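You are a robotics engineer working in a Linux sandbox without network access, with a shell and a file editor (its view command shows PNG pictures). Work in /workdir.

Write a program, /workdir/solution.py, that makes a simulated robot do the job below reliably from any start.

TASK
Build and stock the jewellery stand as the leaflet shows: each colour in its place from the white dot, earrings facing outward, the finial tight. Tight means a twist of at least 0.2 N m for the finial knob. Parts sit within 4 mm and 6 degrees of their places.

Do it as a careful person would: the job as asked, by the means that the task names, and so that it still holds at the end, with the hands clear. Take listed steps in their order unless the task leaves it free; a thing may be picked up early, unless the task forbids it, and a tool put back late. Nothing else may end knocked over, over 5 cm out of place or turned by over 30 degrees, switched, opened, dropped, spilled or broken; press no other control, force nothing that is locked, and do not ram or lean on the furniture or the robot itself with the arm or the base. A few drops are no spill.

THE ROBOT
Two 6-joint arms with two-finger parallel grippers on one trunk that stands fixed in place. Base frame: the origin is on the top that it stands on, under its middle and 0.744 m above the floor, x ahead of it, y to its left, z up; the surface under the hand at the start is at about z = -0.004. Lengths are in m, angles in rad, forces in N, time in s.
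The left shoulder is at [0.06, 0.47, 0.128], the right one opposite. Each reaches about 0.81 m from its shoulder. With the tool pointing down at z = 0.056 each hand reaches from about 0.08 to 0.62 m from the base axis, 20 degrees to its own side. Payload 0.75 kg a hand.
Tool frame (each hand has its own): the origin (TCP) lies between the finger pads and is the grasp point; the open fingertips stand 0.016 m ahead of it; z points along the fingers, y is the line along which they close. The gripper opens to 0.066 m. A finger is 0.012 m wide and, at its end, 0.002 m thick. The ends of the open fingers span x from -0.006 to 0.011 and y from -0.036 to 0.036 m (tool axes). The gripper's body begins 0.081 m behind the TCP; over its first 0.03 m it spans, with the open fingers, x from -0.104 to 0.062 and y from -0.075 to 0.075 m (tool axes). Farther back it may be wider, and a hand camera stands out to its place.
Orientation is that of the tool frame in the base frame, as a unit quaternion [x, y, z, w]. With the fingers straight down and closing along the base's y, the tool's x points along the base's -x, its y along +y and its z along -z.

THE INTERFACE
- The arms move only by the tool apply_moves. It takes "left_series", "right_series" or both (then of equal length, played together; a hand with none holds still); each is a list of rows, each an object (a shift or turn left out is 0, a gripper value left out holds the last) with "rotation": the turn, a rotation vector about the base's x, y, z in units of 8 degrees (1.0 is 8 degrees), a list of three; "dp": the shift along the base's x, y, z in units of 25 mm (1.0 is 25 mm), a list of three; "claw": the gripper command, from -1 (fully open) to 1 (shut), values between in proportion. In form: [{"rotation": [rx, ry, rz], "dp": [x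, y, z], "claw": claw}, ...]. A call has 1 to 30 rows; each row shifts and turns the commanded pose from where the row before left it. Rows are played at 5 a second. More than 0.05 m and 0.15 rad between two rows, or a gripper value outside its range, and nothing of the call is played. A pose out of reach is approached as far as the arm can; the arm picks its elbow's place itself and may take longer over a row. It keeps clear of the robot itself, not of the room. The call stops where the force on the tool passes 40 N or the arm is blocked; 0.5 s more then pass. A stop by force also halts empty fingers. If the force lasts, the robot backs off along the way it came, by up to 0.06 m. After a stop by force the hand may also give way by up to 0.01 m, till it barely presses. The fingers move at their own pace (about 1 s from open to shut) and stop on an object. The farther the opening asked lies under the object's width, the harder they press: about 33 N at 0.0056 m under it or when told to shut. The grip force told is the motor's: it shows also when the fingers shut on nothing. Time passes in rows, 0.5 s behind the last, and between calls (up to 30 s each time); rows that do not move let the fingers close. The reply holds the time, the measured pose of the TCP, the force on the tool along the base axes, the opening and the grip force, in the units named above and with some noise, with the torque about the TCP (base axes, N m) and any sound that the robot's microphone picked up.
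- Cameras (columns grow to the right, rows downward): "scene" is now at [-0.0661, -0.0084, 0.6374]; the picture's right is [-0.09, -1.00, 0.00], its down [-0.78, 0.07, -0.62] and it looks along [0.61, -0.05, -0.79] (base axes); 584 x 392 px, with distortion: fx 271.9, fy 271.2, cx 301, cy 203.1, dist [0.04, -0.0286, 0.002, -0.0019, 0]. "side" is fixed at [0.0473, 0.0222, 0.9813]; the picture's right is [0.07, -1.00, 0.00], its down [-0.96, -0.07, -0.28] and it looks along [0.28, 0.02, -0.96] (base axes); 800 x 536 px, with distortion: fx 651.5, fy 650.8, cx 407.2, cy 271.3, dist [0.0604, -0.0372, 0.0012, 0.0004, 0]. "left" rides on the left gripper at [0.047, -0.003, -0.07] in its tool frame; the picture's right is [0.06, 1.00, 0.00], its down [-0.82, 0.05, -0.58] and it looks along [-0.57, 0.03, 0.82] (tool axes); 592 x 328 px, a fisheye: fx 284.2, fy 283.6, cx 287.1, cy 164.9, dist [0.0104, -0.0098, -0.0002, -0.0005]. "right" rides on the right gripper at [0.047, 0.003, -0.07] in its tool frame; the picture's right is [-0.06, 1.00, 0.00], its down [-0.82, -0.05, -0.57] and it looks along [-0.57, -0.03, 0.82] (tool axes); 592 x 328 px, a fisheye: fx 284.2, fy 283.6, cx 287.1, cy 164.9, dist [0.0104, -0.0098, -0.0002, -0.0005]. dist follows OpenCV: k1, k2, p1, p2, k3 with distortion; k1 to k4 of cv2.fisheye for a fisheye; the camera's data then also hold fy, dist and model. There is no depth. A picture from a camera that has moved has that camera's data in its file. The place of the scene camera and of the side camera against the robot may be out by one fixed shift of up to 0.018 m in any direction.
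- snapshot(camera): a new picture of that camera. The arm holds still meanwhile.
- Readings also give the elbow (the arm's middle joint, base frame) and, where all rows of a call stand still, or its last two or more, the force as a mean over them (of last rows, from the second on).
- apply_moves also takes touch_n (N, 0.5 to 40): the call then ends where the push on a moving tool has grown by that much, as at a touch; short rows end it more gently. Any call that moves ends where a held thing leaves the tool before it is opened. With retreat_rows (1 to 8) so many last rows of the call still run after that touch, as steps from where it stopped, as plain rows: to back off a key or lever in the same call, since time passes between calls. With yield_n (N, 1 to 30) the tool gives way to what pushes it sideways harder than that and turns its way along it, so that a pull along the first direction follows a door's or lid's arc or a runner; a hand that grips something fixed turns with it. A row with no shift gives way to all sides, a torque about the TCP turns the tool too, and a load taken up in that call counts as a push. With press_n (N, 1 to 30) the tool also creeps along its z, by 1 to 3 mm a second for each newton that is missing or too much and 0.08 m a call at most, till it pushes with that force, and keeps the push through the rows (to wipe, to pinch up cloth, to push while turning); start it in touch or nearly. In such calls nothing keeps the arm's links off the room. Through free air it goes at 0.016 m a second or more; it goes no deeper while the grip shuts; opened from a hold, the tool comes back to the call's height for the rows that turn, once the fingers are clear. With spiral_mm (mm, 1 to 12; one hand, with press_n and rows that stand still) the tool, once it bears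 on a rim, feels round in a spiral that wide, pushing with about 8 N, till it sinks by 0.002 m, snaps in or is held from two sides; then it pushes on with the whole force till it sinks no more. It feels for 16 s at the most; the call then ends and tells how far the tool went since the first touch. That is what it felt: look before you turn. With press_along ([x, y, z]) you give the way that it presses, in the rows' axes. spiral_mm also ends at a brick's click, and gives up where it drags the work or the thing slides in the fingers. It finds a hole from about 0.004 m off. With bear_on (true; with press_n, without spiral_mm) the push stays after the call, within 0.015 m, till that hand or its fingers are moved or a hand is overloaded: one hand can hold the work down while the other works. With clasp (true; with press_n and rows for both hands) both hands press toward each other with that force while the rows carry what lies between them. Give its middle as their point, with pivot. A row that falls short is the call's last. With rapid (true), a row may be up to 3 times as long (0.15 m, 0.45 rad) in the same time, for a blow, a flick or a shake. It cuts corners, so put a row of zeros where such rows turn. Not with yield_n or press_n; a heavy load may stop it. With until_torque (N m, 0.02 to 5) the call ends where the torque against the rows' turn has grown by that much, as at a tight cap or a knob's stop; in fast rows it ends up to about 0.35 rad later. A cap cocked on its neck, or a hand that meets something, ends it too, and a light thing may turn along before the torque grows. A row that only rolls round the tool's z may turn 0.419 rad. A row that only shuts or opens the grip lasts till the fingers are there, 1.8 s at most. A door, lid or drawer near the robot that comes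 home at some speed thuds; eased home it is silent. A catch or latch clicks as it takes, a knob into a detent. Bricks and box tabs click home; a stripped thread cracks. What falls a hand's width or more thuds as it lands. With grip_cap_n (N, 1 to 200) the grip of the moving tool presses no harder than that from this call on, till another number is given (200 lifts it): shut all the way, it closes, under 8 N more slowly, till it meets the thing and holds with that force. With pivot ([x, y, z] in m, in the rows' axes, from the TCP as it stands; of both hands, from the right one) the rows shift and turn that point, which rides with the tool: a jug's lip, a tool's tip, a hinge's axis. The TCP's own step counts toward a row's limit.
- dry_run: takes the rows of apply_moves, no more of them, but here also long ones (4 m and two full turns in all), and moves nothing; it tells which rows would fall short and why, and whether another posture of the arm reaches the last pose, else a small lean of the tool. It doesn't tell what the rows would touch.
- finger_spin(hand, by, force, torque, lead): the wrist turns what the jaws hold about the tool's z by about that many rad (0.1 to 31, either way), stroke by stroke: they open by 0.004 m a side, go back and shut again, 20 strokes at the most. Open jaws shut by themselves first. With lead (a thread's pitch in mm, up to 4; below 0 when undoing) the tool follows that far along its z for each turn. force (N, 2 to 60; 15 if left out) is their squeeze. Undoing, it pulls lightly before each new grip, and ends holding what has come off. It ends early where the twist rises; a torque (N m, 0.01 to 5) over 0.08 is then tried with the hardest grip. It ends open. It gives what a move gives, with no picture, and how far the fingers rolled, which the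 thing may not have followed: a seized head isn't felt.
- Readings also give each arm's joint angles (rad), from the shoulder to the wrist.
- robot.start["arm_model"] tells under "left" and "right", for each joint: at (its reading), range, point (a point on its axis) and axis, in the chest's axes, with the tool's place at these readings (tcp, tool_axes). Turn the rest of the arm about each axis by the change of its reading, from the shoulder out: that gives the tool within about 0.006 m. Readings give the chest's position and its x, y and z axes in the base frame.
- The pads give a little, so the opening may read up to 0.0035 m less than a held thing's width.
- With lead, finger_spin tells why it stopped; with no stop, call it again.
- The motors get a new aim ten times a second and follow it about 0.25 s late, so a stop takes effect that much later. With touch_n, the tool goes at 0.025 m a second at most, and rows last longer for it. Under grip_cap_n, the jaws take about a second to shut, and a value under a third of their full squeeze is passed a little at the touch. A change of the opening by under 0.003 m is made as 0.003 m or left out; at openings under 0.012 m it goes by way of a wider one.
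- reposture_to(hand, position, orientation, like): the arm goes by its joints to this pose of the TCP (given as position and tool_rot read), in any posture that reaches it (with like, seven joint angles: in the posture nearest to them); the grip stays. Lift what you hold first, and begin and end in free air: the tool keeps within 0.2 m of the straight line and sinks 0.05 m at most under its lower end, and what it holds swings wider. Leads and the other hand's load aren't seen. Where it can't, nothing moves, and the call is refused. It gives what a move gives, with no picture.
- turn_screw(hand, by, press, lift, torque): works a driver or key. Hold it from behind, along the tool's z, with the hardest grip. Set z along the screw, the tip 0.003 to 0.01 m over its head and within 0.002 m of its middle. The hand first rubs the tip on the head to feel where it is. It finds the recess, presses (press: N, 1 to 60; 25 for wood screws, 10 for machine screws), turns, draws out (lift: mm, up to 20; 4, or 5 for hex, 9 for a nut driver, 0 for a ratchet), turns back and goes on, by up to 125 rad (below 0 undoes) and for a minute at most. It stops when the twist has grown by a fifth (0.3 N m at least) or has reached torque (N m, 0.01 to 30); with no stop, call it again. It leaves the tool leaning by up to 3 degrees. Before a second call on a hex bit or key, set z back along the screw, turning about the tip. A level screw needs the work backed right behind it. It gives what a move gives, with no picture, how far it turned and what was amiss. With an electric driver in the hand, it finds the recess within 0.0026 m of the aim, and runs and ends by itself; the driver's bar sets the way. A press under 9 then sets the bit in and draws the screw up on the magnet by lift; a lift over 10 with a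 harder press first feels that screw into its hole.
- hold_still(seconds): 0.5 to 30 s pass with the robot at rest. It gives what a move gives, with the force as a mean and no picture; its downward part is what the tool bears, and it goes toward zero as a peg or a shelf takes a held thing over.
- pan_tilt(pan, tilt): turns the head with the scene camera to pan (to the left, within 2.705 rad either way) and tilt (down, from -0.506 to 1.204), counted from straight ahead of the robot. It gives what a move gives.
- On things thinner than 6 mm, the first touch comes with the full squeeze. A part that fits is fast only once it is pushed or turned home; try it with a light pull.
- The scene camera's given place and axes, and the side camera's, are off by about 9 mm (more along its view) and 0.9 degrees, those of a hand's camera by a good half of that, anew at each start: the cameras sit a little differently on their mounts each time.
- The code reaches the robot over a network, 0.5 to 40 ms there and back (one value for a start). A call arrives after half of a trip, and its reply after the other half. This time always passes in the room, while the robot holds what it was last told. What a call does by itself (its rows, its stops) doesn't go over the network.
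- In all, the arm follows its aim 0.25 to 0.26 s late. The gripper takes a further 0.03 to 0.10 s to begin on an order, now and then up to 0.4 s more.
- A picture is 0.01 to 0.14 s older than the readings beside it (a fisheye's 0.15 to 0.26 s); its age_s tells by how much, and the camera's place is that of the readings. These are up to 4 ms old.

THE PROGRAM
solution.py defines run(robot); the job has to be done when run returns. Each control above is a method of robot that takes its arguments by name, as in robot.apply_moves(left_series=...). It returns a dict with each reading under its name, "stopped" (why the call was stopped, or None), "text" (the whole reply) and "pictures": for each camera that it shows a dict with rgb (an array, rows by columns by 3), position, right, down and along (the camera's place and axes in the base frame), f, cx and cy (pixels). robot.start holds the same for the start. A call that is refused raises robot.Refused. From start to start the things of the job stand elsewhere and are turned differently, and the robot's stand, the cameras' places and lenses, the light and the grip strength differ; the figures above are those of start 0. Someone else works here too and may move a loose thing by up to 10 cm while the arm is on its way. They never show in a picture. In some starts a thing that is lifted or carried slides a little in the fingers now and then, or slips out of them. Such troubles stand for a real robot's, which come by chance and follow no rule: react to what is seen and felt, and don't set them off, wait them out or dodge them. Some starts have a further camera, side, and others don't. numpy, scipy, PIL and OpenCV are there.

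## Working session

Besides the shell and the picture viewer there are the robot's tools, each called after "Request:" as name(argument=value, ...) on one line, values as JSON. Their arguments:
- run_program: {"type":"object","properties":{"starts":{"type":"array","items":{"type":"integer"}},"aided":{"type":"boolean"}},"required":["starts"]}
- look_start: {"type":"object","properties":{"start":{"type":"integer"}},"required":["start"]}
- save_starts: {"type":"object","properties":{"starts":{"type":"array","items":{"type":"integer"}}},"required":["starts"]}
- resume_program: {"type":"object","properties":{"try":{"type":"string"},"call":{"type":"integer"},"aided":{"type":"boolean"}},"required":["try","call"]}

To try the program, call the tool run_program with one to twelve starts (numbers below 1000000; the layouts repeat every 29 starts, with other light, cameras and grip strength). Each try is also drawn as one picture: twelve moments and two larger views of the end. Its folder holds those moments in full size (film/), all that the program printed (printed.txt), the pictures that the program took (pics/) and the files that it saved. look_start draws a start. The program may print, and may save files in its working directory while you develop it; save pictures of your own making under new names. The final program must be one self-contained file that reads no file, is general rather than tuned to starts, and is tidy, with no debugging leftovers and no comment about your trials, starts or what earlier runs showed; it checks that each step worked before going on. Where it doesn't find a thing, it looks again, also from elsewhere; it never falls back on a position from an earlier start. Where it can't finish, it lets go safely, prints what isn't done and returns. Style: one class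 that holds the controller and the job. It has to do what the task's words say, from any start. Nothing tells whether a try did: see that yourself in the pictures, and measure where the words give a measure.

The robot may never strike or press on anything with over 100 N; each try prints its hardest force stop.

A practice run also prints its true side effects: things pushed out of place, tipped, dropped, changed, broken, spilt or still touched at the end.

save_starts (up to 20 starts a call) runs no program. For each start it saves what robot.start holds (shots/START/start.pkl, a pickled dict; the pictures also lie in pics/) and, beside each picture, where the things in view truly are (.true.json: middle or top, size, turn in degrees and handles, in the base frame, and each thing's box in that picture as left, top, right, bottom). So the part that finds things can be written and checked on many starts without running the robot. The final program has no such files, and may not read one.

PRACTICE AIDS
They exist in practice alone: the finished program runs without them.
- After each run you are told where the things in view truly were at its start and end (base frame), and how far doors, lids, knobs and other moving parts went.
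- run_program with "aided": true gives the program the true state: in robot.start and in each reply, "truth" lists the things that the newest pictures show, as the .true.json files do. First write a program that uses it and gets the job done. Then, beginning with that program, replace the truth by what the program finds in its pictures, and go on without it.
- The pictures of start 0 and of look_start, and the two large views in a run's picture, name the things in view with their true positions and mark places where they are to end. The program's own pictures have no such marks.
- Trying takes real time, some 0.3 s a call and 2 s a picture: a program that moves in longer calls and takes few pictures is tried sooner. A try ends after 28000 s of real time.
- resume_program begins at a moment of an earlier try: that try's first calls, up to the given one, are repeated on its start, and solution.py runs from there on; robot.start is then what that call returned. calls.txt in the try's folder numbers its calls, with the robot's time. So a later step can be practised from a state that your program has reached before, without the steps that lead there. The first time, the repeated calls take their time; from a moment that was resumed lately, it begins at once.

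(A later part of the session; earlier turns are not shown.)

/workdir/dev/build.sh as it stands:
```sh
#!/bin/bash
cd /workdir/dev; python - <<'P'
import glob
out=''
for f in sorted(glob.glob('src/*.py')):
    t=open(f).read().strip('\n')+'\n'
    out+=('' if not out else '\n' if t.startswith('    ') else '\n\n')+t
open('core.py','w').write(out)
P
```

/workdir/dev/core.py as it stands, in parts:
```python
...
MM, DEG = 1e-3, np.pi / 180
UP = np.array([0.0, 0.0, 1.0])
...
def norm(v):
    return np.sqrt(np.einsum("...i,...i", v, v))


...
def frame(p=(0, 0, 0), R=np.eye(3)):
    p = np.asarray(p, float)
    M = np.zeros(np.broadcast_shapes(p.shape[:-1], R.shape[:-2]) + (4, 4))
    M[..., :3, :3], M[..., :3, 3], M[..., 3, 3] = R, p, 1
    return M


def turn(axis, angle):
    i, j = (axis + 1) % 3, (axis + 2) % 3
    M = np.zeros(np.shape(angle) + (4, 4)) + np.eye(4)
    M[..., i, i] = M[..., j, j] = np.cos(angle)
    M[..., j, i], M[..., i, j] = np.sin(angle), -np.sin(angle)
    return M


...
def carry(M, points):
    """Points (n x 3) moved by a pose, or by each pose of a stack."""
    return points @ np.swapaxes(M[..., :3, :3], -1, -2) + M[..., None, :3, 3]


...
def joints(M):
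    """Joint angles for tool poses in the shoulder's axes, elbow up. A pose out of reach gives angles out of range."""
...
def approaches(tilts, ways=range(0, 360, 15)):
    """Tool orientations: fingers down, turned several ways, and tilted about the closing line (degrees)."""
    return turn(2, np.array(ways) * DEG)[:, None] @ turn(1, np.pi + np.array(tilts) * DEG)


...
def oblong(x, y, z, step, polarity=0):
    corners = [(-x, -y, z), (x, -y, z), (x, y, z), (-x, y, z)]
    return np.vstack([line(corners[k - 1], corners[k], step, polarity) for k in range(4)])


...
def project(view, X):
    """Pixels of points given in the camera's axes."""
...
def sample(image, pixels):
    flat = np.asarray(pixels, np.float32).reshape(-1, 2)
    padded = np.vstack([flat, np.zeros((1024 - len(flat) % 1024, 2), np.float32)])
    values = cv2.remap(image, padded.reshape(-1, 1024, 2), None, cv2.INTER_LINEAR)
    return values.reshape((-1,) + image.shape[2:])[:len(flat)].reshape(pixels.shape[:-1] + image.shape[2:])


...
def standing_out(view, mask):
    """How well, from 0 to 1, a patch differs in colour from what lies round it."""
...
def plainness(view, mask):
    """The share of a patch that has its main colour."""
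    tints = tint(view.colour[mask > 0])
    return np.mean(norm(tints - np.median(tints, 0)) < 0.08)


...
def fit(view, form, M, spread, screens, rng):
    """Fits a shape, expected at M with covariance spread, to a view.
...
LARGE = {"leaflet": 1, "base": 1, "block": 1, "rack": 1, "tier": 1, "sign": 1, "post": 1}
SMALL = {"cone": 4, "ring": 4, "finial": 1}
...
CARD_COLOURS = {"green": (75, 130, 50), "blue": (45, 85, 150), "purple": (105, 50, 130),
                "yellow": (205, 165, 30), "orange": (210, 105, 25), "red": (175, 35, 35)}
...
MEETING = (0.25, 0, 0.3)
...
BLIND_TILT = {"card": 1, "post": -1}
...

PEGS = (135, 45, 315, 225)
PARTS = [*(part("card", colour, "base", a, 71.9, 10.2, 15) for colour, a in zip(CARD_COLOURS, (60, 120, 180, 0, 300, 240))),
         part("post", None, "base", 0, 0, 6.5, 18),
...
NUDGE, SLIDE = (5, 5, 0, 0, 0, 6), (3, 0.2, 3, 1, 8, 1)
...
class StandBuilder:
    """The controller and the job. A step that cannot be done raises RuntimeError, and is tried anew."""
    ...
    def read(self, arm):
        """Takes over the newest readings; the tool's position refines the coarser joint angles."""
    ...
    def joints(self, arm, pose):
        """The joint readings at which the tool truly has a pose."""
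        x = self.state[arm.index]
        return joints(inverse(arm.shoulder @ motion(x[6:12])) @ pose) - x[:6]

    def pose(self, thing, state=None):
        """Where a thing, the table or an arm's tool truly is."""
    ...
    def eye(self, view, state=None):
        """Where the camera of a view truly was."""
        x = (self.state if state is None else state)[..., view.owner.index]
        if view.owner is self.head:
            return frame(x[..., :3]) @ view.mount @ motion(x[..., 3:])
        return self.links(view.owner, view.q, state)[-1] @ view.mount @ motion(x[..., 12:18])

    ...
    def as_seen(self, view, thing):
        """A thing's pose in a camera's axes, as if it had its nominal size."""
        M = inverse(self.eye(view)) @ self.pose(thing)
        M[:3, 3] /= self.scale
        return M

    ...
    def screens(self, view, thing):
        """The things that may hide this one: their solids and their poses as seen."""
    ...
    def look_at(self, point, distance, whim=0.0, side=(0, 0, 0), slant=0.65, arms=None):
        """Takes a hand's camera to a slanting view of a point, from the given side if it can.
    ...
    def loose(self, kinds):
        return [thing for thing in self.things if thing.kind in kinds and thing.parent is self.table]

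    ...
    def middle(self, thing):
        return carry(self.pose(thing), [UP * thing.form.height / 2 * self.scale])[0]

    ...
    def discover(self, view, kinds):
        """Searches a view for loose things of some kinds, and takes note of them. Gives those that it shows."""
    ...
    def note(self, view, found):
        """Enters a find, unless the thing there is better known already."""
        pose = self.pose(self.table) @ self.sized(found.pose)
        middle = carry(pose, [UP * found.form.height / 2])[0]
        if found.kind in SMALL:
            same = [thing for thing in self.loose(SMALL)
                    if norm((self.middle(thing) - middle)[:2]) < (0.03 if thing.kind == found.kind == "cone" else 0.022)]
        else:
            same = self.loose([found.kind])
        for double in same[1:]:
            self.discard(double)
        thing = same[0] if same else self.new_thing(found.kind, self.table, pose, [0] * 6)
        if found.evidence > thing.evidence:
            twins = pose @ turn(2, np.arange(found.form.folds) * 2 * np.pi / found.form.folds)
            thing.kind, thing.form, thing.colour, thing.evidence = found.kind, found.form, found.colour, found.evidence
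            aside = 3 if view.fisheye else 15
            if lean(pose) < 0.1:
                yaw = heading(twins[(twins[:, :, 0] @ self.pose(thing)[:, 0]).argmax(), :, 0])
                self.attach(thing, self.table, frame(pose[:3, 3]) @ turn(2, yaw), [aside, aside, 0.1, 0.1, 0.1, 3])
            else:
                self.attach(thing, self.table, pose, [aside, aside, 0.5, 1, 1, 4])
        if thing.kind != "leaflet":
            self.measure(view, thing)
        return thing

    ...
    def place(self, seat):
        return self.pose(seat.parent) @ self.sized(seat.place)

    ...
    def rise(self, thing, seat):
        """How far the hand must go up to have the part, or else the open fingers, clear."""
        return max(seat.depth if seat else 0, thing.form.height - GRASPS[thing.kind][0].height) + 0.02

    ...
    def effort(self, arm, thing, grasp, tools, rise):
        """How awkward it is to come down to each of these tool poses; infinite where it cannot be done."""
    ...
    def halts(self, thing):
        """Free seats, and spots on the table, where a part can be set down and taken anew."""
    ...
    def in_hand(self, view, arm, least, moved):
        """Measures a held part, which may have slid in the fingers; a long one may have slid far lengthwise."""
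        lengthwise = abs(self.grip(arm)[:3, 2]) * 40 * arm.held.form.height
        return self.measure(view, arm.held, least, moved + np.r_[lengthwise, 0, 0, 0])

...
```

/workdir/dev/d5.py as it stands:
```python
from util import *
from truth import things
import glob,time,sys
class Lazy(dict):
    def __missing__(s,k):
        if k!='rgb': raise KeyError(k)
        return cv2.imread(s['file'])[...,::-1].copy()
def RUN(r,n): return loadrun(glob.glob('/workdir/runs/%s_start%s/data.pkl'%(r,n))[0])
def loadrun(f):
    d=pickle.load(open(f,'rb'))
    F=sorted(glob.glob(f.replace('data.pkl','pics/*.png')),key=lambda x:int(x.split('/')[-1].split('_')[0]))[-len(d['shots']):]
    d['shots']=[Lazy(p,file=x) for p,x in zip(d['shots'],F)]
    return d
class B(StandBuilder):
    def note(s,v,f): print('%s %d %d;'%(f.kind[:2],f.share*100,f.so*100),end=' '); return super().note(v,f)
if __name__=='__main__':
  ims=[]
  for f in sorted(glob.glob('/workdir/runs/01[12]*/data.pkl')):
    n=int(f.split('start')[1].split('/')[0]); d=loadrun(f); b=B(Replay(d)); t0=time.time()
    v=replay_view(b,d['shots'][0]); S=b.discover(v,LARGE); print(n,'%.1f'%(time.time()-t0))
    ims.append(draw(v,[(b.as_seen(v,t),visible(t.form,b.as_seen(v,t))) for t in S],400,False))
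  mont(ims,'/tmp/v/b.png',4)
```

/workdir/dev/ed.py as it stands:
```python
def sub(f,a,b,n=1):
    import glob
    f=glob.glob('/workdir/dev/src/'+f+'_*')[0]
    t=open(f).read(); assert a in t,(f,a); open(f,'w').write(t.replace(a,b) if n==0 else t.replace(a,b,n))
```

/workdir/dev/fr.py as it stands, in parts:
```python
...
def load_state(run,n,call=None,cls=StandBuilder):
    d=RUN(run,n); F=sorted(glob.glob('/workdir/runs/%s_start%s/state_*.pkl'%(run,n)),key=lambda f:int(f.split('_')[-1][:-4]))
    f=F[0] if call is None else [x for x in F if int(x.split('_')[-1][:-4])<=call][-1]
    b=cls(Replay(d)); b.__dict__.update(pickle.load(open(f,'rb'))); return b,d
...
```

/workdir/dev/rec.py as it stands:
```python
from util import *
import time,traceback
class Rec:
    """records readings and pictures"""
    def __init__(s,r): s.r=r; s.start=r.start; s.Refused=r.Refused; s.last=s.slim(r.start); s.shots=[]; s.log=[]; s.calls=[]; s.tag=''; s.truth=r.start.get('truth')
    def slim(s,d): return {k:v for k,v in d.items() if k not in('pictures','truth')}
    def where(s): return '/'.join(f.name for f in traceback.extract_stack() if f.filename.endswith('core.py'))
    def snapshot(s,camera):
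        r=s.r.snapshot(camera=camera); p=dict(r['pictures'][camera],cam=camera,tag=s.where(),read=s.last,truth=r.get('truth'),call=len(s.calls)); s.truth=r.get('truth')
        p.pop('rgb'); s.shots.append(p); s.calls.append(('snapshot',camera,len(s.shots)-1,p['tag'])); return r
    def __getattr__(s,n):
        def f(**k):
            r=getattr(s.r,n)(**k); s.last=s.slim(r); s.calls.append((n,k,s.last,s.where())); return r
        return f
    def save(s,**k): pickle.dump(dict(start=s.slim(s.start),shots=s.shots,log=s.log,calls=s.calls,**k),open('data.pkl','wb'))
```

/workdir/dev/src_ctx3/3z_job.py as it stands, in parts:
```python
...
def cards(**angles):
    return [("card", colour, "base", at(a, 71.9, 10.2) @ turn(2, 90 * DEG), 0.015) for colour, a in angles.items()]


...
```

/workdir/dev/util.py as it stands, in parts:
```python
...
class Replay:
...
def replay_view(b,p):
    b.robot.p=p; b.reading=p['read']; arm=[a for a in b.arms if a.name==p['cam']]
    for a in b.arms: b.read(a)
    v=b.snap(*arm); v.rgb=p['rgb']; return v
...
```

```bash
cd /workdir; sed -n 1740,1980p dev/core.py
```

```text
        mark = self.height(thing, seat)
        while stalls < len(leads) and sticks < 8:
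            before = self.height(thing, seat)
            if before < level:
                return True
            lead = min(leads[stalls] * MM, before + 0.001) + sticks * 0.5 * MM
            self.slide(arm, frame(UP * ((self.pose(arm) - start)[2, 3] - lead)) @ start, 0.003, free=False)
            bending = thing.kind == "card" and arm.force[2] > 5.5
            on_rim = before > seat.depth - 0.005 and arm.force[2] > 7.5
            if self.height(thing, seat) < mark - 0.0008 and not bending and not on_rim:
                mark, stalls, sticks = self.height(thing, seat), 0, sticks // 2
            elif arm.force[2] > 3.3:
                stalls += 1 + bending
            else:
                sticks += 1
        return False

    def has_caught(self, arm):
        """Tries with a light pull whether the finial's thread has caught: if so, the sign comes along."""
        start = self.pose(arm)
        self.settle(arm, frame(UP * 0.006) @ start)
        lift = self.glimpse(self.snap(arm), self.the("sign"), (2, 2, 4, 1, 1, 2)).twist[2]
        self.slide(arm, start, 0.003, free=False)
        return lift > 0.0025

    def beside(self, arm, tool):
        """A pose next to this one, if there is room, from which the held part does not hide its seat."""
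        width = abs(carry(self.grip(arm), arm.held.form.edges[:, :3])[:, 1]).max() + 0.01
        poses = tool @ frame(np.outer([0, -width, width], [0, 1, 0]))
        q = self.joints(arm, poses)
        room = np.minimum(self.room(arm, q, arm.opening, floor=0), 0.2 * slack(q))
        return poses[np.argmax([0.007, *room[1:]])]

    def feel(self, arm, seat, tool):
        """Brings the held part over its seat, finds the opening with light pecks, and lowers it all the way."""
        thing, depth = arm.held, seat.depth * self.scale
        light, brisk, firm = ((3, 3),) * 3 if thing.kind == "card" else ((4, 4.5), (9, 6), (4, 6, 8))
        home = 0.0037 if thing.kind == "finial" else np.clip(seat.depth / 3, 0.003, 0.006)
        for k, peck in enumerate(PECKS[:5 + 5 * self.setbacks]):
            if k % 5 == 0:
                if k:
                    self.slide(arm, tool(self.rise(thing, seat)))
                    self.slide(arm, self.beside(arm, tool(self.rise(thing, seat))))
                self.check_hold(arm)
                view = self.snap(arm)
                self.doubt(thing, [0.2, 0.1, 0.2, 0.2, 0.7, 0.2])
                if self.in_hand(view, arm, 0.58 if thing.kind in BLIND_TILT else 0.45, SLIDE) is False and not self.setbacks:
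                    raise RuntimeError("it has shifted in the fingers")
                if self.sight(view, seat.parent) is False:
                    raise RuntimeError("its place has moved")
                self.slide(arm, tool(self.rise(thing, seat)))
                self.slide(arm, tool(depth + 0.01))
                self.sight(self.snap(arm), seat.parent)
            elif thing.kind not in BLIND_TILT:
                view = self.snap(arm)
                self.in_hand(view, arm, 0.5, SLIDE)
                self.sight(view, seat.parent)
            self.settle(arm, frame(peck) @ tool(depth + 0.004), 0.003)
            if self.sink(arm, seat, max(depth - 0.004, 0.0012), light):
                self.sink(arm, seat, 0.012, brisk)
                self.sink(arm, seat, 0.0012, firm)
            if self.height(thing, seat) < home or thing.kind == "finial" and self.has_caught(arm):
                return
            self.slide(arm, frame(UP * (depth + 0.006 - self.height(thing, seat))) @ self.pose(arm), 0.005, free=False)
        raise RuntimeError("it does not go in")

    def insert(self, arm, seats):
        """Sets the held part into the first of these seats that the hand can reach, and lets go of it."""
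        def tool(height):
            return frame(UP * height) @ self.place(seat) @ twin @ inverse(self.grip(arm))

        thing = arm.held
        twins = turn(2, np.arange(thing.form.folds) * 2 * np.pi / thing.form.folds)
        for seat in seats:
            costs = self.effort(arm, thing, thing.grasp, self.place(seat) @ twins @ inverse(self.grip(arm)),
                                self.rise(thing, seat))
            if costs.min() < np.inf:
                break
        else:
            raise RuntimeError("the hand cannot bring it there")
        twin, thing.over = twins[costs.argmin()], seat
        with self.above(arm, self.beside(arm, tool(self.rise(thing, seat)))):
            self.feel(arm, seat, tool)
            self.check_hold(arm)
            self.let_go(arm, thing)
            arm.held = None
            self.lodge(thing, seat)
        view = self.snap(arm)
        self.sight(view, seat.parent)
        if not self.measure(view, thing) and not self.is_there(thing):
            self.forget(thing)
            raise RuntimeError("it did not stay in its place")

    def let_go(self, arm, thing):
        self.slide(arm, self.pose(arm), free=False)
        self.fingers(arm, self.gap(thing.grasp))

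    # Tightening the finial.

    def stroke(self, arm, finial, span, twists):
        """Turns the gripped finial step by step, noting the twists, and tells whether it has become tight.

        Once the twist rises the hand bears down a little, so that the stand does not turn along on the table."""
        start, centre, angle, sunk, lead = self.pose(arm), self.middle(finial), 0, 0, 0.004
        while angle < span - 0.01 and sunk < 0.003:
            rising = np.mean(twists[-2:]) > TIGHT / 2
            angle = min(span, angle + (7.5 if rising else 15) * DEG)
            goal = frame(-UP * (sunk + (lead if rising else 0.002))) @ swung(start, centre, angle)
            if not self.slide(arm, goal, 0.015, free=False):
                raise RuntimeError("the hand was stopped")
            twists.append(self.reading[arm.name + "_moment"][2])
            sunk = (start - self.pose(arm))[2, 3]
            if rising:
                lead = np.clip(lead + (7 - arm.force[2]) * 0.2 * MM, 0.002, 0.008)
                self.measure(self.snap(arm), self.the("sign"), 0.5, (1.5, 1.5, 0, 0, 0, 8))
            if sum(np.array(twists) > TIGHT + min(np.median(twists), 0.07)) > 3:
                return True
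        return False

    def tighten(self):
        """Screws the finial down stroke by stroke, with a deep grip that does not slip so soon."""
        finial, options = self.the("finial"), []
        holds, rise = frame(-UP * 0.006) @ self.holds(finial, finial.grasp), self.rise(finial, None) + 0.006
        for arm, costs in zip(self.arms, self.efforts(finial, self.pose(finial), None)):
            for steps in (3, 6, 10):
                worst = np.max([np.roll(costs, k, 0) for k in range(steps + 1)], 0) + 3 / steps
                options.append((worst.min(), arm, holds.reshape(-1, 4, 4)[worst.argmin()], steps * 15 * DEG))
        cost, arm, hold, span = min(options, key=lambda option: option[0])
        if cost == np.inf:
            raise RuntimeError("neither hand can turn it")
        twists = [0]
        with self.above(arm, raised(self.pose(finial) @ hold, rise), self.gap(finial.grasp)):
            for _ in range(int(12 * 2 * np.pi / span)):
                self.doubt(finial, [0, 0, 0.5, 0, 0, 0])
                self.approach(arm, finial, hold, [0])
                self.fingers(arm, 0)
                try:
                    if self.grips(arm, finial.grasp) and self.stroke(arm, finial, span, twists):
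                        break
                finally:
                    self.let_go(arm, finial)
                way_back = swung(self.pose(finial) @ hold, self.middle(finial), np.linspace(span, 0, 20))
                self.follow(arm, self.joints(arm, way_back))
            else:
                raise RuntimeError("it does not become tight")
        self.confirm(self.the("base"))
        if not self.is_there(finial):
            raise RuntimeError("it is no longer on the post")

    # The job.

    @property
    def to_do(self):
        return [part for part in PARTS if not any(thing.fitted is part for thing in self.things)]

    def bring(self, arm, seat, stuck=False):
        """Brings the held part to a seat or, if the hand cannot get there, to a halt."""
        if stuck or arm.held.kind == "card" and arm.held.fallen:
            arm = self.hand_over(arm, seat)
        self.insert(arm, [seat] + self.halts(arm.held))

    def fit_next(self):
        """Takes the next part to its seat, by way of a halt if need be."""
        for arm in self.arms:
            if arm.held:
                self.confirm(self.the("base"))
                self.bring(arm, self.task.seat, stuck=True)
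        task = self.task
        if not task or not any(thing is task.thing for thing in self.spares(task.part)):
            part, thing = self.pair()
            task = self.task = Record(part=part, thing=thing, seat=self.seat(part))
        part, thing, seat = task.part, task.thing, task.seat
        if thing.fallen and (norm((self.pose(thing) - self.place(seat)).T[2:]) < [0.2, 0.008]).all():
            self.lodge(thing, seat)
        for _ in range(6):
            if not self.is_there(thing):
                self.forget(thing)
            elif not thing.seat and self.efforts(thing, self.pose(thing), None).min() == np.inf:
                self.nudge(thing)
            if not any(spare is thing for spare in self.spares(part)):
                raise RuntimeError("it cannot be found")
            if thing.seat is not seat:
                arm, grasp, hold, target = self.plan(thing, seat)
                self.pick(arm, thing, grasp, hold)
                self.bring(arm, target)
            if thing.seat is seat:
                thing.fitted, self.task = part, None
                return
        raise RuntimeError("it cannot be brought there")

    def persist(self, step, tries):
        """Runs a step until it has worked."""
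        self.setbacks = 0
        while self.setbacks < tries - 1:
            with suppress(RuntimeError):
                return step()
            self.setbacks += 1
        return step()

    def inspect(self):
        """Looks whether the cards, cones and rings still sit in their places."""
        for thing in self.things[::-1]:
            if thing.fitted and thing.kind in ("card", "cone", "ring"):
                with suppress(RuntimeError):
                    if not self.is_there(thing):
                        self.forget(thing)

    def fit_all(self):
        for _ in range(2 * len(PARTS)):
            if not self.to_do:
                return
            self.persist(self.fit_next, 10)
            if self.setbacks:
                self.inspect()
        raise RuntimeError("the parts do not stay in their places")

    def work(self):
        try:
            self.persist(self.prepare, 3)
            self.fit_all()
            self.persist(self.tighten, 3)
            self.tight = True
            self.inspect()
            self.fit_all()
        except (RuntimeError, ValueError, self.robot.Refused) as trouble:
            names = [part.name for part in self.to_do] + ["the last look" if self.tight else "tightening the finial"]
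            print("Stopped at: %s (%s). Not done: %s." % (names[0], trouble, ", ".join(names)))
        for arm in self.arms:
            with suppress(RuntimeError):
                if arm.held:
                    rests = frame(), grounded(arm.held.form, self.pose(arm.held))
                    self.insert(arm, [spot for rest in rests for spot in self.spots(arm.held, rest)])
        with suppress(RuntimeError):
            self.park()


def run(robot):
    StandBuilder(robot).work()
```

```bash
cd /workdir/dev; cp -r src src_ctx11; cp core.py /tmp/core_before.py; awk 'length>120 {print FILENAME":"FNR": "$0}' src/*.py
```

```text
src/2_shapes.py:55:                   marks=[around(oblong(2, 20.9, 24.5, 4, 1), 71.9, range(0, 360, 60)), oblong(9.35, 9.35, 24.5, 3.3, 1)]),
src/2_shapes.py:60:     "cone": shape(2, 24, [[(3.8, 0), (3.8, 10), (12.45, 10), (12.45, 16), (7.6, 16), (7.6, 25), (5.6, 46.5), (3.1, 50)]]),
src/3_vision.py:105:     """How much the middle points of triples on a card's face differ from their neighbours, and how squarely it is seen."""
src/3_vision.py:266:         shifts = np.vstack([np.hypot(0.7 * step, 1.5 * MM) * np.eye(2, 3), 0.045 * eye[2] * (eye - spot[:3])]) @ pose[:3, :3]
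src/3z_job.py:47: PARTS = [*(part("card", colour, "base", a, 71.9, 10.2, 15) for colour, a in zip(CARD_COLOURS, (60, 120, 180, 0, 300, 240))),
src/4_est.py:54:         arm.q, arm.opening, arm.squeeze = q, self.reading[arm.name + "_opening"], self.reading[arm.name + "_gripper_force"]
src/4_est.py:154:         found = fit(view, thing.form, M[0], spread, () if thing.kind == "whole" else self.screens(view, thing), self.rng)
src/6_find.py:50:                 looks = plainness(view, body) - abs(oversize) if kind == "leaflet" else 0.5 + 0.5 * standing_out(view, body)
src/6_find.py:86:                     if norm((self.middle(thing) - middle)[:2]) < (0.03 if thing.kind == found.kind == "cone" else 0.022)]
src/6_find.py:121:                 self.suspicion = sample(spots, project(view, carry(self.as_seen(view, self.table), self.cells + UP * 0.01)))
src/6_find.py:122:                 self.suspicion = np.clip(self.suspicion, 0.005, 0.05) / (1 + (norm(self.cells - [0.3, 0, 0]) / 0.4) ** 4)
src/6_find.py:338:             view = self.look_at(self.middle(cards[abs(votes).argmin()]) / 2 + self.middle(rack) / 2, 0.24, attempt, front)
src/7_hands.py:237:         onward = np.min([self.effort(taker, card, grasp, self.place(s) @ holds, self.rise(card, s)) + 3 * (s is not seat)
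src/7_hands.py:239:         q = self.joints(giver, frame(MEETING) @ approaches((40, 55, 70))[:, :, None] @ turn(2, np.arange(12) * 30 * DEG))
src/7_hands.py:348:                 if self.in_hand(view, arm, 0.58 if thing.kind in BLIND_TILT else 0.45, SLIDE) is False and not self.setbacks:
```

```bash
cd /workdir/dev; python - <<'P'
from ed import sub
sub('2','''range(0, 360, 60)), oblong(9.35, 9.35, 24.5, 3.3, 1)]),''','''range(0, 360, 60)),
                         oblong(9.35, 9.35, 24.5, 3.3, 1)]),''')
sub('2','''(7.6, 16), (7.6, 25), (5.6, 46.5), (3.1, 50)]]),''','''(7.6, 16), (7.6, 25),
                           (5.6, 46.5), (3.1, 50)]]),''')
sub('3','''"""How much the middle points of triples on a card's face differ from their neighbours, and how squarely it is seen."""''',
 '''"""How much the middle points of triples on a card's face differ from the others, and how squarely it is seen."""''')
sub('3','''        shifts = np.vstack([np.hypot(0.7 * step, 1.5 * MM) * np.eye(2, 3), 0.045 * eye[2] * (eye - spot[:3])]) @ pose[:3, :3]
''','''        shifts = np.vstack([np.hypot(0.7 * step, 1.5 * MM) * np.eye(2, 3), 0.045 * eye[2] * (eye - spot[:3])])
        shifts = shifts @ pose[:3, :3]
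''')
sub('3z','''PEGS = (135, 45, 315, 225)
''','''SLOTS, PEGS = (60, 120, 180, 0, 300, 240), (135, 45, 315, 225)
''')
sub('3z','''zip(CARD_COLOURS, (60, 120, 180, 0, 300, 240))),''','''zip(CARD_COLOURS, SLOTS)),''')
sub('4','''        arm.q, arm.opening, arm.squeeze = q, self.reading[arm.name + "_opening"], self.reading[arm.name + "_gripper_force"]
''','''        arm.q = q
        arm.opening, arm.squeeze = self.reading[arm.name + "_opening"], self.reading[arm.name + "_gripper_force"]
''')
sub('4','''        found = fit(view, thing.form, M[0], spread, () if thing.kind == "whole" else self.screens(view, thing), self.rng)
''','''        screens = () if thing.kind == "whole" else self.screens(view, thing)
        found = fit(view, thing.form, M[0], spread, screens, self.rng)
''')
sub('6','''                looks = plainness(view, body) - abs(oversize) if kind == "leaflet" else 0.5 + 0.5 * standing_out(view, body)
                quality = found.share * looks
''','''                if kind == "leaflet":
                    quality = found.share * (plainness(view, body) - abs(oversize))
                else:
                    quality = found.share * (0.5 + 0.5 * standing_out(view, body))
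''')
sub('6','''            same = [thing for thing in self.loose(SMALL)
                    if norm((self.middle(thing) - middle)[:2]) < (0.03 if thing.kind == found.kind == "cone" else 0.022)]
''','''            same = [t for t in self.loose(SMALL)
                    if norm((self.middle(t) - middle)[:2]) < (0.03 if t.kind == found.kind == "cone" else 0.022)]
''')
sub('6','''                self.suspicion = sample(spots, project(view, carry(self.as_seen(view, self.table), self.cells + UP * 0.01)))
                self.suspicion = np.clip(self.suspicion, 0.005, 0.05) / (1 + (norm(self.cells - [0.3, 0, 0]) / 0.4) ** 4)
''','''                spots = sample(spots, project(view, carry(self.as_seen(view, self.table), self.cells + UP * 0.01)))
                self.suspicion = np.clip(spots, 0.005, 0.05) / (1 + (norm(self.cells - [0.3, 0, 0]) / 0.4) ** 4)
''')
sub('6','''            view = self.look_at(self.middle(cards[abs(votes).argmin()]) / 2 + self.middle(rack) / 2, 0.24, attempt, front)
''','''            doubtful = cards[abs(votes).argmin()]
            view = self.look_at(self.middle(doubtful) / 2 + self.middle(rack) / 2, 0.24, attempt, front)
''')
sub('7','''        onward = np.min([self.effort(taker, card, grasp, self.place(s) @ holds, self.rise(card, s)) + 3 * (s is not seat)
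                         for s in [seat] + self.halts(card)], 0)
        q = self.joints(giver, frame(MEETING) @ approaches((40, 55, 70))[:, :, None] @ turn(2, np.arange(12) * 30 * DEG))
''','''        onward = np.min([self.effort(taker, card, grasp, self.place(s) @ holds, self.rise(card, s))
                         + 3 * (s is not seat) for s in [seat] + self.halts(card)], 0)
        rolls = turn(2, np.arange(12) * 30 * DEG)
        q = self.joints(giver, frame(MEETING) @ approaches((40, 55, 70))[:, :, None] @ rolls)
''')
sub('7','''                if self.in_hand(view, arm, 0.58 if thing.kind in BLIND_TILT else 0.45, SLIDE) is False and not self.setbacks:
''','''                least = 0.58 if thing.kind in BLIND_TILT else 0.45
                if self.in_hand(view, arm, least, SLIDE) is False and not self.setbacks:
''')
P
./build.sh; awk 'length>120 {print FILENAME":"FNR": "length}' core.py; diff /tmp/core_before.py core.py | head -120; python -c "import core; print(len(core.PARTS))"; cat sol_dev.py; cat dbg.py
```

```text
207c207,208
<                   marks=[around(oblong(2, 20.9, 24.5, 4, 1), 71.9, range(0, 360, 60)), oblong(9.35, 9.35, 24.5, 3.3, 1)]),
---
>                   marks=[around(oblong(2, 20.9, 24.5, 4, 1), 71.9, range(0, 360, 60)),
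>                          oblong(9.35, 9.35, 24.5, 3.3, 1)]),
212c213,214
<     "cone": shape(2, 24, [[(3.8, 0), (3.8, 10), (12.45, 10), (12.45, 16), (7.6, 16), (7.6, 25), (5.6, 46.5), (3.1, 50)]]),
---
>     "cone": shape(2, 24, [[(3.8, 0), (3.8, 10), (12.45, 10), (12.45, 16), (7.6, 16), (7.6, 25),
>                            (5.6, 46.5), (3.1, 50)]]),
421c423
<     """How much the middle points of triples on a card's face differ from their neighbours, and how squarely it is seen."""
---
>     """How much the middle points of triples on a card's face differ from the others, and how squarely it is seen."""
582c584,585
<         shifts = np.vstack([np.hypot(0.7 * step, 1.5 * MM) * np.eye(2, 3), 0.045 * eye[2] * (eye - spot[:3])]) @ pose[:3, :3]
---
>         shifts = np.vstack([np.hypot(0.7 * step, 1.5 * MM) * np.eye(2, 3), 0.045 * eye[2] * (eye - spot[:3])])
>         shifts = shifts @ pose[:3, :3]
669,670c672,673
< PEGS = (135, 45, 315, 225)
< PARTS = [*(part("card", colour, "base", a, 71.9, 10.2, 15) for colour, a in zip(CARD_COLOURS, (60, 120, 180, 0, 300, 240))),
---
> SLOTS, PEGS = (60, 120, 180, 0, 300, 240), (135, 45, 315, 225)
> PARTS = [*(part("card", colour, "base", a, 71.9, 10.2, 15) for colour, a in zip(CARD_COLOURS, SLOTS)),
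740c743,744
<         arm.q, arm.opening, arm.squeeze = q, self.reading[arm.name + "_opening"], self.reading[arm.name + "_gripper_force"]
---
>         arm.q = q
>         arm.opening, arm.squeeze = self.reading[arm.name + "_opening"], self.reading[arm.name + "_gripper_force"]
840c844,845
<         found = fit(view, thing.form, M[0], spread, () if thing.kind == "whole" else self.screens(view, thing), self.rng)
---
>         screens = () if thing.kind == "whole" else self.screens(view, thing)
>         found = fit(view, thing.form, M[0], spread, screens, self.rng)
1115,1116c1120,1123
<                 looks = plainness(view, body) - abs(oversize) if kind == "leaflet" else 0.5 + 0.5 * standing_out(view, body)
<                 quality = found.share * looks
---
>                 if kind == "leaflet":
>                     quality = found.share * (plainness(view, body) - abs(oversize))
>                 else:
>                     quality = found.share * (0.5 + 0.5 * standing_out(view, body))
1150,1151c1157,1158
<             same = [thing for thing in self.loose(SMALL)
<                     if norm((self.middle(thing) - middle)[:2]) < (0.03 if thing.kind == found.kind == "cone" else 0.022)]
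---
>             same = [t for t in self.loose(SMALL)
>                     if norm((self.middle(t) - middle)[:2]) < (0.03 if t.kind == found.kind == "cone" else 0.022)]
1186,1187c1193,1194
<                 self.suspicion = sample(spots, project(view, carry(self.as_seen(view, self.table), self.cells + UP * 0.01)))
<                 self.suspicion = np.clip(self.suspicion, 0.005, 0.05) / (1 + (norm(self.cells - [0.3, 0, 0]) / 0.4) ** 4)
---
>                 spots = sample(spots, project(view, carry(self.as_seen(view, self.table), self.cells + UP * 0.01)))
>                 self.suspicion = np.clip(spots, 0.005, 0.05) / (1 + (norm(self.cells - [0.3, 0, 0]) / 0.4) ** 4)
1403c1410,1411
<             view = self.look_at(self.middle(cards[abs(votes).argmin()]) / 2 + self.middle(rack) / 2, 0.24, attempt, front)
---
>             doubtful = cards[abs(votes).argmin()]
>             view = self.look_at(self.middle(doubtful) / 2 + self.middle(rack) / 2, 0.24, attempt, front)
1675,1677c1683,1686
<         onward = np.min([self.effort(taker, card, grasp, self.place(s) @ holds, self.rise(card, s)) + 3 * (s is not seat)
<                          for s in [seat] + self.halts(card)], 0)
<         q = self.joints(giver, frame(MEETING) @ approaches((40, 55, 70))[:, :, None] @ turn(2, np.arange(12) * 30 * DEG))
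---
>         onward = np.min([self.effort(taker, card, grasp, self.place(s) @ holds, self.rise(card, s))
>                          + 3 * (s is not seat) for s in [seat] + self.halts(card)], 0)
>         rolls = turn(2, np.arange(12) * 30 * DEG)
>         q = self.joints(giver, frame(MEETING) @ approaches((40, 55, 70))[:, :, None] @ rolls)
1786c1795,1796
<                 if self.in_hand(view, arm, 0.58 if thing.kind in BLIND_TILT else 0.45, SLIDE) is False and not self.setbacks:
---
>                 least = 0.58 if thing.kind in BLIND_TILT else 0.45
>                 if self.in_hand(view, arm, least, SLIDE) is False and not self.setbacks:
18
import os; os.environ['OPENBLAS_NUM_THREADS']='1'
import sys; sys.path.insert(0,'/workdir/dev')
from dbg import go
def run(robot): go(robot)
from rec import *
TUMBLE,EAR=core.tumble,core.earrings
class D(StandBuilder):
    def P(s,*a): s.robot.log.append('%d t%.0f '%(len(s.robot.calls),s.reading['time'])+' '.join(str(x) for x in a))
    def match(s,v,t): f=super().match(v,t); s.fs.append(f); return f
    def measure(s,v,t,least=.45,moved=None):
        s.fs=[]; a=s.as_seen(v,t); ok=super().measure(v,t,least,moved); w=s.robot.where(); M=s.as_seen(v,t); f=s.fs[0]
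        if 'discover' not in w and 'calibrate' not in w and 'read_rack' not in w and 'strange' not in w:
            s.P('  see',t.kind,'/'.join('%.2f'%g.share for g in s.fs),'len%.0f sur%.1f'%(f.length,f.surprise),('MOVED' if s.fs[-1].share>max(f.share,least)+.06 else '') if ok else 'BAD',(twist(inverse(a)@M)*np.repeat([1e3,1/DEG],3)).round(1),'#%d'%(len(s.robot.shots)-1))
        if t.kind!='fingers': s.robot.shots[-1].setdefault('fits',[]).append((t.kind,M,visible(t.form,M,s.screens(v,t)).astype('f4'),ok))
        s.fs=[]; return ok
    def take(s,r):
        super().take(r); x=[l for l in r['text'].split('\n') if not l.startswith(('left','right','chest','time','head','stops so'))]
        if x: s.P('TEXT',x)
    def slide(s,arm,goal,*a,**k):
        r=super().slide(arm,goal,*a,**k); x=''; w=s.robot.where().split('/')[-1]
        if arm.held and getattr(s,'tg',None): x='rel %s tilt %.1f'%(((s.pose(arm.held)-s.place(s.tg))[:3,3]*1e3).round(1),lean(s.pose(arm.held))/DEG)
        if w=='stroke': x='M %.2f'%s.reading[arm.name+'_moment'][2]
        s.P('  '+w,'' if r else 'STOP',((s.pose(arm)-goal)[:3,3]*1e3).round(1),'F',arm.force.round(0),'o%.1f'%(arm.opening*1e3),x); return r
    def fingers(s,arm,gap,*a): super().fingers(arm,gap,*a); s.P('  fingers %.1f %.1f'%(arm.opening*1e3,s.reading[arm.name+'_gripper_force']))
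    def pick(s,arm,t,g,h): s.tg=None; s.P('PICK',t.kind,t.colour,arm.name,'tilt %.0f'%(np.arctan2(h[2,0],-h[2,2])/DEG),"w%.0f h%.0f"%(g.width*1e3,g.height*1e3)); return super().pick(arm,t,g,h)
    def feel(s,arm,seat,*a): s.tg=seat; s.P('INSERT',seat.depth); return super().feel(arm,seat,*a)
    def forget(s,t): s.P('FORGET',t.kind,t.colour,s.middle(t)); return super().forget(t)
    def note_fallen(s,p,pose,V): s.P('FALLEN',p.name,pose[:3,3],'tilt %.0f'%(lean(pose)/DEG)); return super().note_fallen(p,pose,V)
    def rummage(s,p,pt,*a):
        def tum(*a): r=TUMBLE(*a); s.P('  tumble',r[:3,3],'tilt %.0f'%(lean(r)/DEG),'#%d'%(len(s.robot.shots)-1)); return r
        core.tumble=tum; s.P('RUMMAGE',p.name,pt); return super().rummage(p,pt,*a)
    def hand_over(s,*a):
        def ear(v,M): r=EAR(v,M); r and s.P('  ear %.2f'%r); return r
        core.earrings=ear; s.P('HANDOVER'); return super().hand_over(*a)
    def nudge(s,t): s.P('NUDGE',t.kind,s.middle(t)); return super().nudge(t)
    def keep(s,tag):
        r=s.robot; pickle.dump({k:v for k,v in s.__dict__.items() if k not in('robot','reading')},open('state_%d.pkl'%len(r.calls),'wb')); s.P('STATE',tag); open('log.txt','w').write('\n'.join(r.log))
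    def persist(s,step,n):
        def f():
            name=s.to_do[0].name if s.to_do else 'tighten'; s.keep(name)
            try: return step()
            except RuntimeError as e: s.P('TROUBLE',name,e); print('%s: %s;'%(name,e),end=' '); raise
        return super().persist(f,n)
def go(robot,what='work',cls=None,state=None):
    r=Rec(robot); cls=cls or D
    if state: b=cls.__new__(cls); b.__dict__.update(pickle.load(open('/workdir/runs/'+state,'rb'))); relink(b); b.robot=r; b.reading=robot.start if 'time' in robot.start else robot.hold_still(seconds=.5)
    else: b=cls(r)
    try: getattr(b,what)()
    except Exception as e: b.P(traceback.format_exc()); print(repr(e),[f.name for f in traceback.extract_tb(e.__traceback__)][-4:])
    print('fitted',sum(bool(t.fitted) for t in b.things),'cpu %.0f'%time.process_time())
    open('log.txt','w').write('\n'.join(r.log)); b.robot=None; open('core_used.py','w').write(SRC)
    r.save(things=[(t.kind,t.colour,b.pose(t),t.evidence) for t in b.things],scale=b.scale)
SRC=open(core.__file__).read()

def relink(b):
    def same(p): return [x for x in PARTS if x.name==p.name and np.allclose(x.place,p.place)][0]
    for t in b.things:
        if t.fitted and t.fitted is not True: t.fitted=same(t.fitted)
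    if b.task: b.task.part=same(b.task.part)
    if b.__dict__.get('want'): b.want=same(b.want)
```

```bash
cd /workdir/dev; ls; cat ov.py | head -50; cat fr.py | head -60
```

```text
__pycache__
ba.py
bm0.py
bm1.py
bm2.py
build.sh
c1.py
c2.py
c3.py
collect.py
core.py
d1.py
d2.py
d3.py
d4.py
d5.py
d6.py
dbg.py
drop.py
e1.py
e2.py
e3.py
e4.py
e5.py
ed.py
f1.py
f2.py
f3.py
f4.py
f5.py
fr.py
g1.py
g2.py
g3.py
g4.py
g5.py
g6.py
g7.py
g8.py
geo.py
j1.py
k0.py
l1.py
l2.py
lc.sh
lg.sh
lib0.py
m1.py
m2.py
m3.py
mont.py
n1.py
n2.py
n3.py
n4.py
n5.py
n6.py
n7.py
ov.py
ov2.py
ov3.py
p1.py
p2.py
p3.py
p4.py
p5.py
q1.py
r1.py
r2.py
raw.py
rec.py
rp.py
s1.py
s2.py
s3.py
sh.py
sm.py
sol_dev.py
sol_lowdrop.py
sol_mix.py
src
src_ctx10
src_ctx11
src_ctx3
src_ctx4
src_ctx5
src_ctx6
src_ctx7
src_ctx8
src_ctx9
t.py
tl.py
tq.py
tq2.py
tq3.py
tq4.py
tr.py
tr2.py
truth.py
up.py
util.py
vis0.py
"""overview regression"""
import os; os.environ['OPENBLAS_NUM_THREADS']='1'
from d5 import *
cv2.setNumThreads(1); bad=[]; n_=0
for f in sorted(glob.glob('/workdir/runs/01[124]*/data.pkl')+glob.glob('/workdir/runs/022*/data.pkl')):
    d=pickle.load(open(f,'rb'))
    if 'rgb' not in d['shots'][0]: d=loadrun(f)
    n=int(f.split('start')[1].split('/')[0]); b=StandBuilder(Replay(d)); p=[p for p in d['shots'] if p['cam']=='scene'][0]
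    S=b.discover(replay_view(b,p),LARGE); T=things(n%29); T=list(T.values()) if isinstance(T,dict) else T; n_+=1
    for k in LARGE:
        t=[t for t in T if kind(t)==k]; s=[s for s in S if s.kind==k]
        if not s: bad.append((n,k,'none'))
        elif t and norm((b.middle(s[0])-t[0]['centre'])[:2])>.05: bad.append((n,k,'off'))
print(n_,bad)
"""forced replay of survey views on a saved state"""
from d5 import *
def load_state(run,n,call=None,cls=StandBuilder):
    d=RUN(run,n); F=sorted(glob.glob('/workdir/runs/%s_start%s/state_*.pkl'%(run,n)),key=lambda f:int(f.split('_')[-1][:-4]))
    f=F[0] if call is None else [x for x in F if int(x.split('_')[-1][:-4])<=call][-1]
    b=cls(Replay(d)); b.__dict__.update(pickle.load(open(f,'rb'))); return b,d
if __name__=='__main__':
  for n in sys.argv[2:]:
    b,d=load_state(sys.argv[1],n) if glob.glob('/workdir/runs/%s_start%s/state_*'%(sys.argv[1],n)) else (None,None)
    old=[(t.kind,b.middle(t)) for t in b.loose(SMALL)]; b.things=[t for t in b.things if t.kind not in SMALL]; b.hints=[]; k=0
    for p in d['shots']:
        if 'survey' in p['tag']: b.discover(replay_view(b,p),SMALL); k+=1
    print(n,k,'views',len(b.loose(SMALL)),'things; hints',[(h.kind,int(1e3*min(norm((m-h.place*b.scale)[:2]) for _,m in old))) for h in b.hints])
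```

```bash
cd /workdir/dev; cat > chk.py <<'P'
import os; os.environ['OPENBLAS_NUM_THREADS']='1'
from fr import *
for run,n in (('045','1009'),('045','129')):
    b,d=load_state(run,n)
    b.things=[t for t in b.things if t.kind not in SMALL]; b.hints=[]; k=0
    for p in d['shots']:
        if 'survey' in p['tag'] and k<8: b.discover(replay_view(b,p),SMALL); k+=1
    print(n,k,[(t.kind,t.colour,round(t.evidence)) for t in b.loose(SMALL)])
    b=StandBuilder(Replay(d)); p=[p for p in d['shots'] if p['cam']=='scene'][0]
    print([(t.kind,round(t.evidence)) for t in b.discover(replay_view(b,p),LARGE)])
P
time python chk.py
```

```text
1009 8 [('finial', None, 23), ('ring', 'yellow', 14), ('cone', None, 8), ('ring', 'red', 6), ('cone', None, 9), ('ring', 'teal', 9), ('ring', 'white', 7), ('cone', None, 10)]
[('base', 44), ('leaflet', 40), ('block', 33), ('tier', 22), ('rack', 17), ('sign', 13), ('post', 5)]
129 8 [('cone', None, 6), ('cone', None, 15), ('ring', 'red', 8)]
[('base', 35), ('leaflet', 32), ('rack', 23), ('tier', 20), ('block', 18), ('sign', 10), ('post', 2)]
real	0m37.981s
user	0m38.031s
sys	0m0.358s
```

```bash
cd /workdir; cp dev/core.py solution.py; cp solution.py dev/final_v1.py; python -c "import ast;ast.parse(open('solution.py').read())"; grep -n "open(\|pickle\|import " solution.py
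```

```text
7:from contextlib import contextmanager, suppress
8:from itertools import islice
9:from types import SimpleNamespace as Record
11:import cv2
12:import numpy as np
13:from scipy.optimize import linear_sum_assignment
14:from scipy.spatial.distance import cdist
15:from scipy.spatial.transform import Rotation
```

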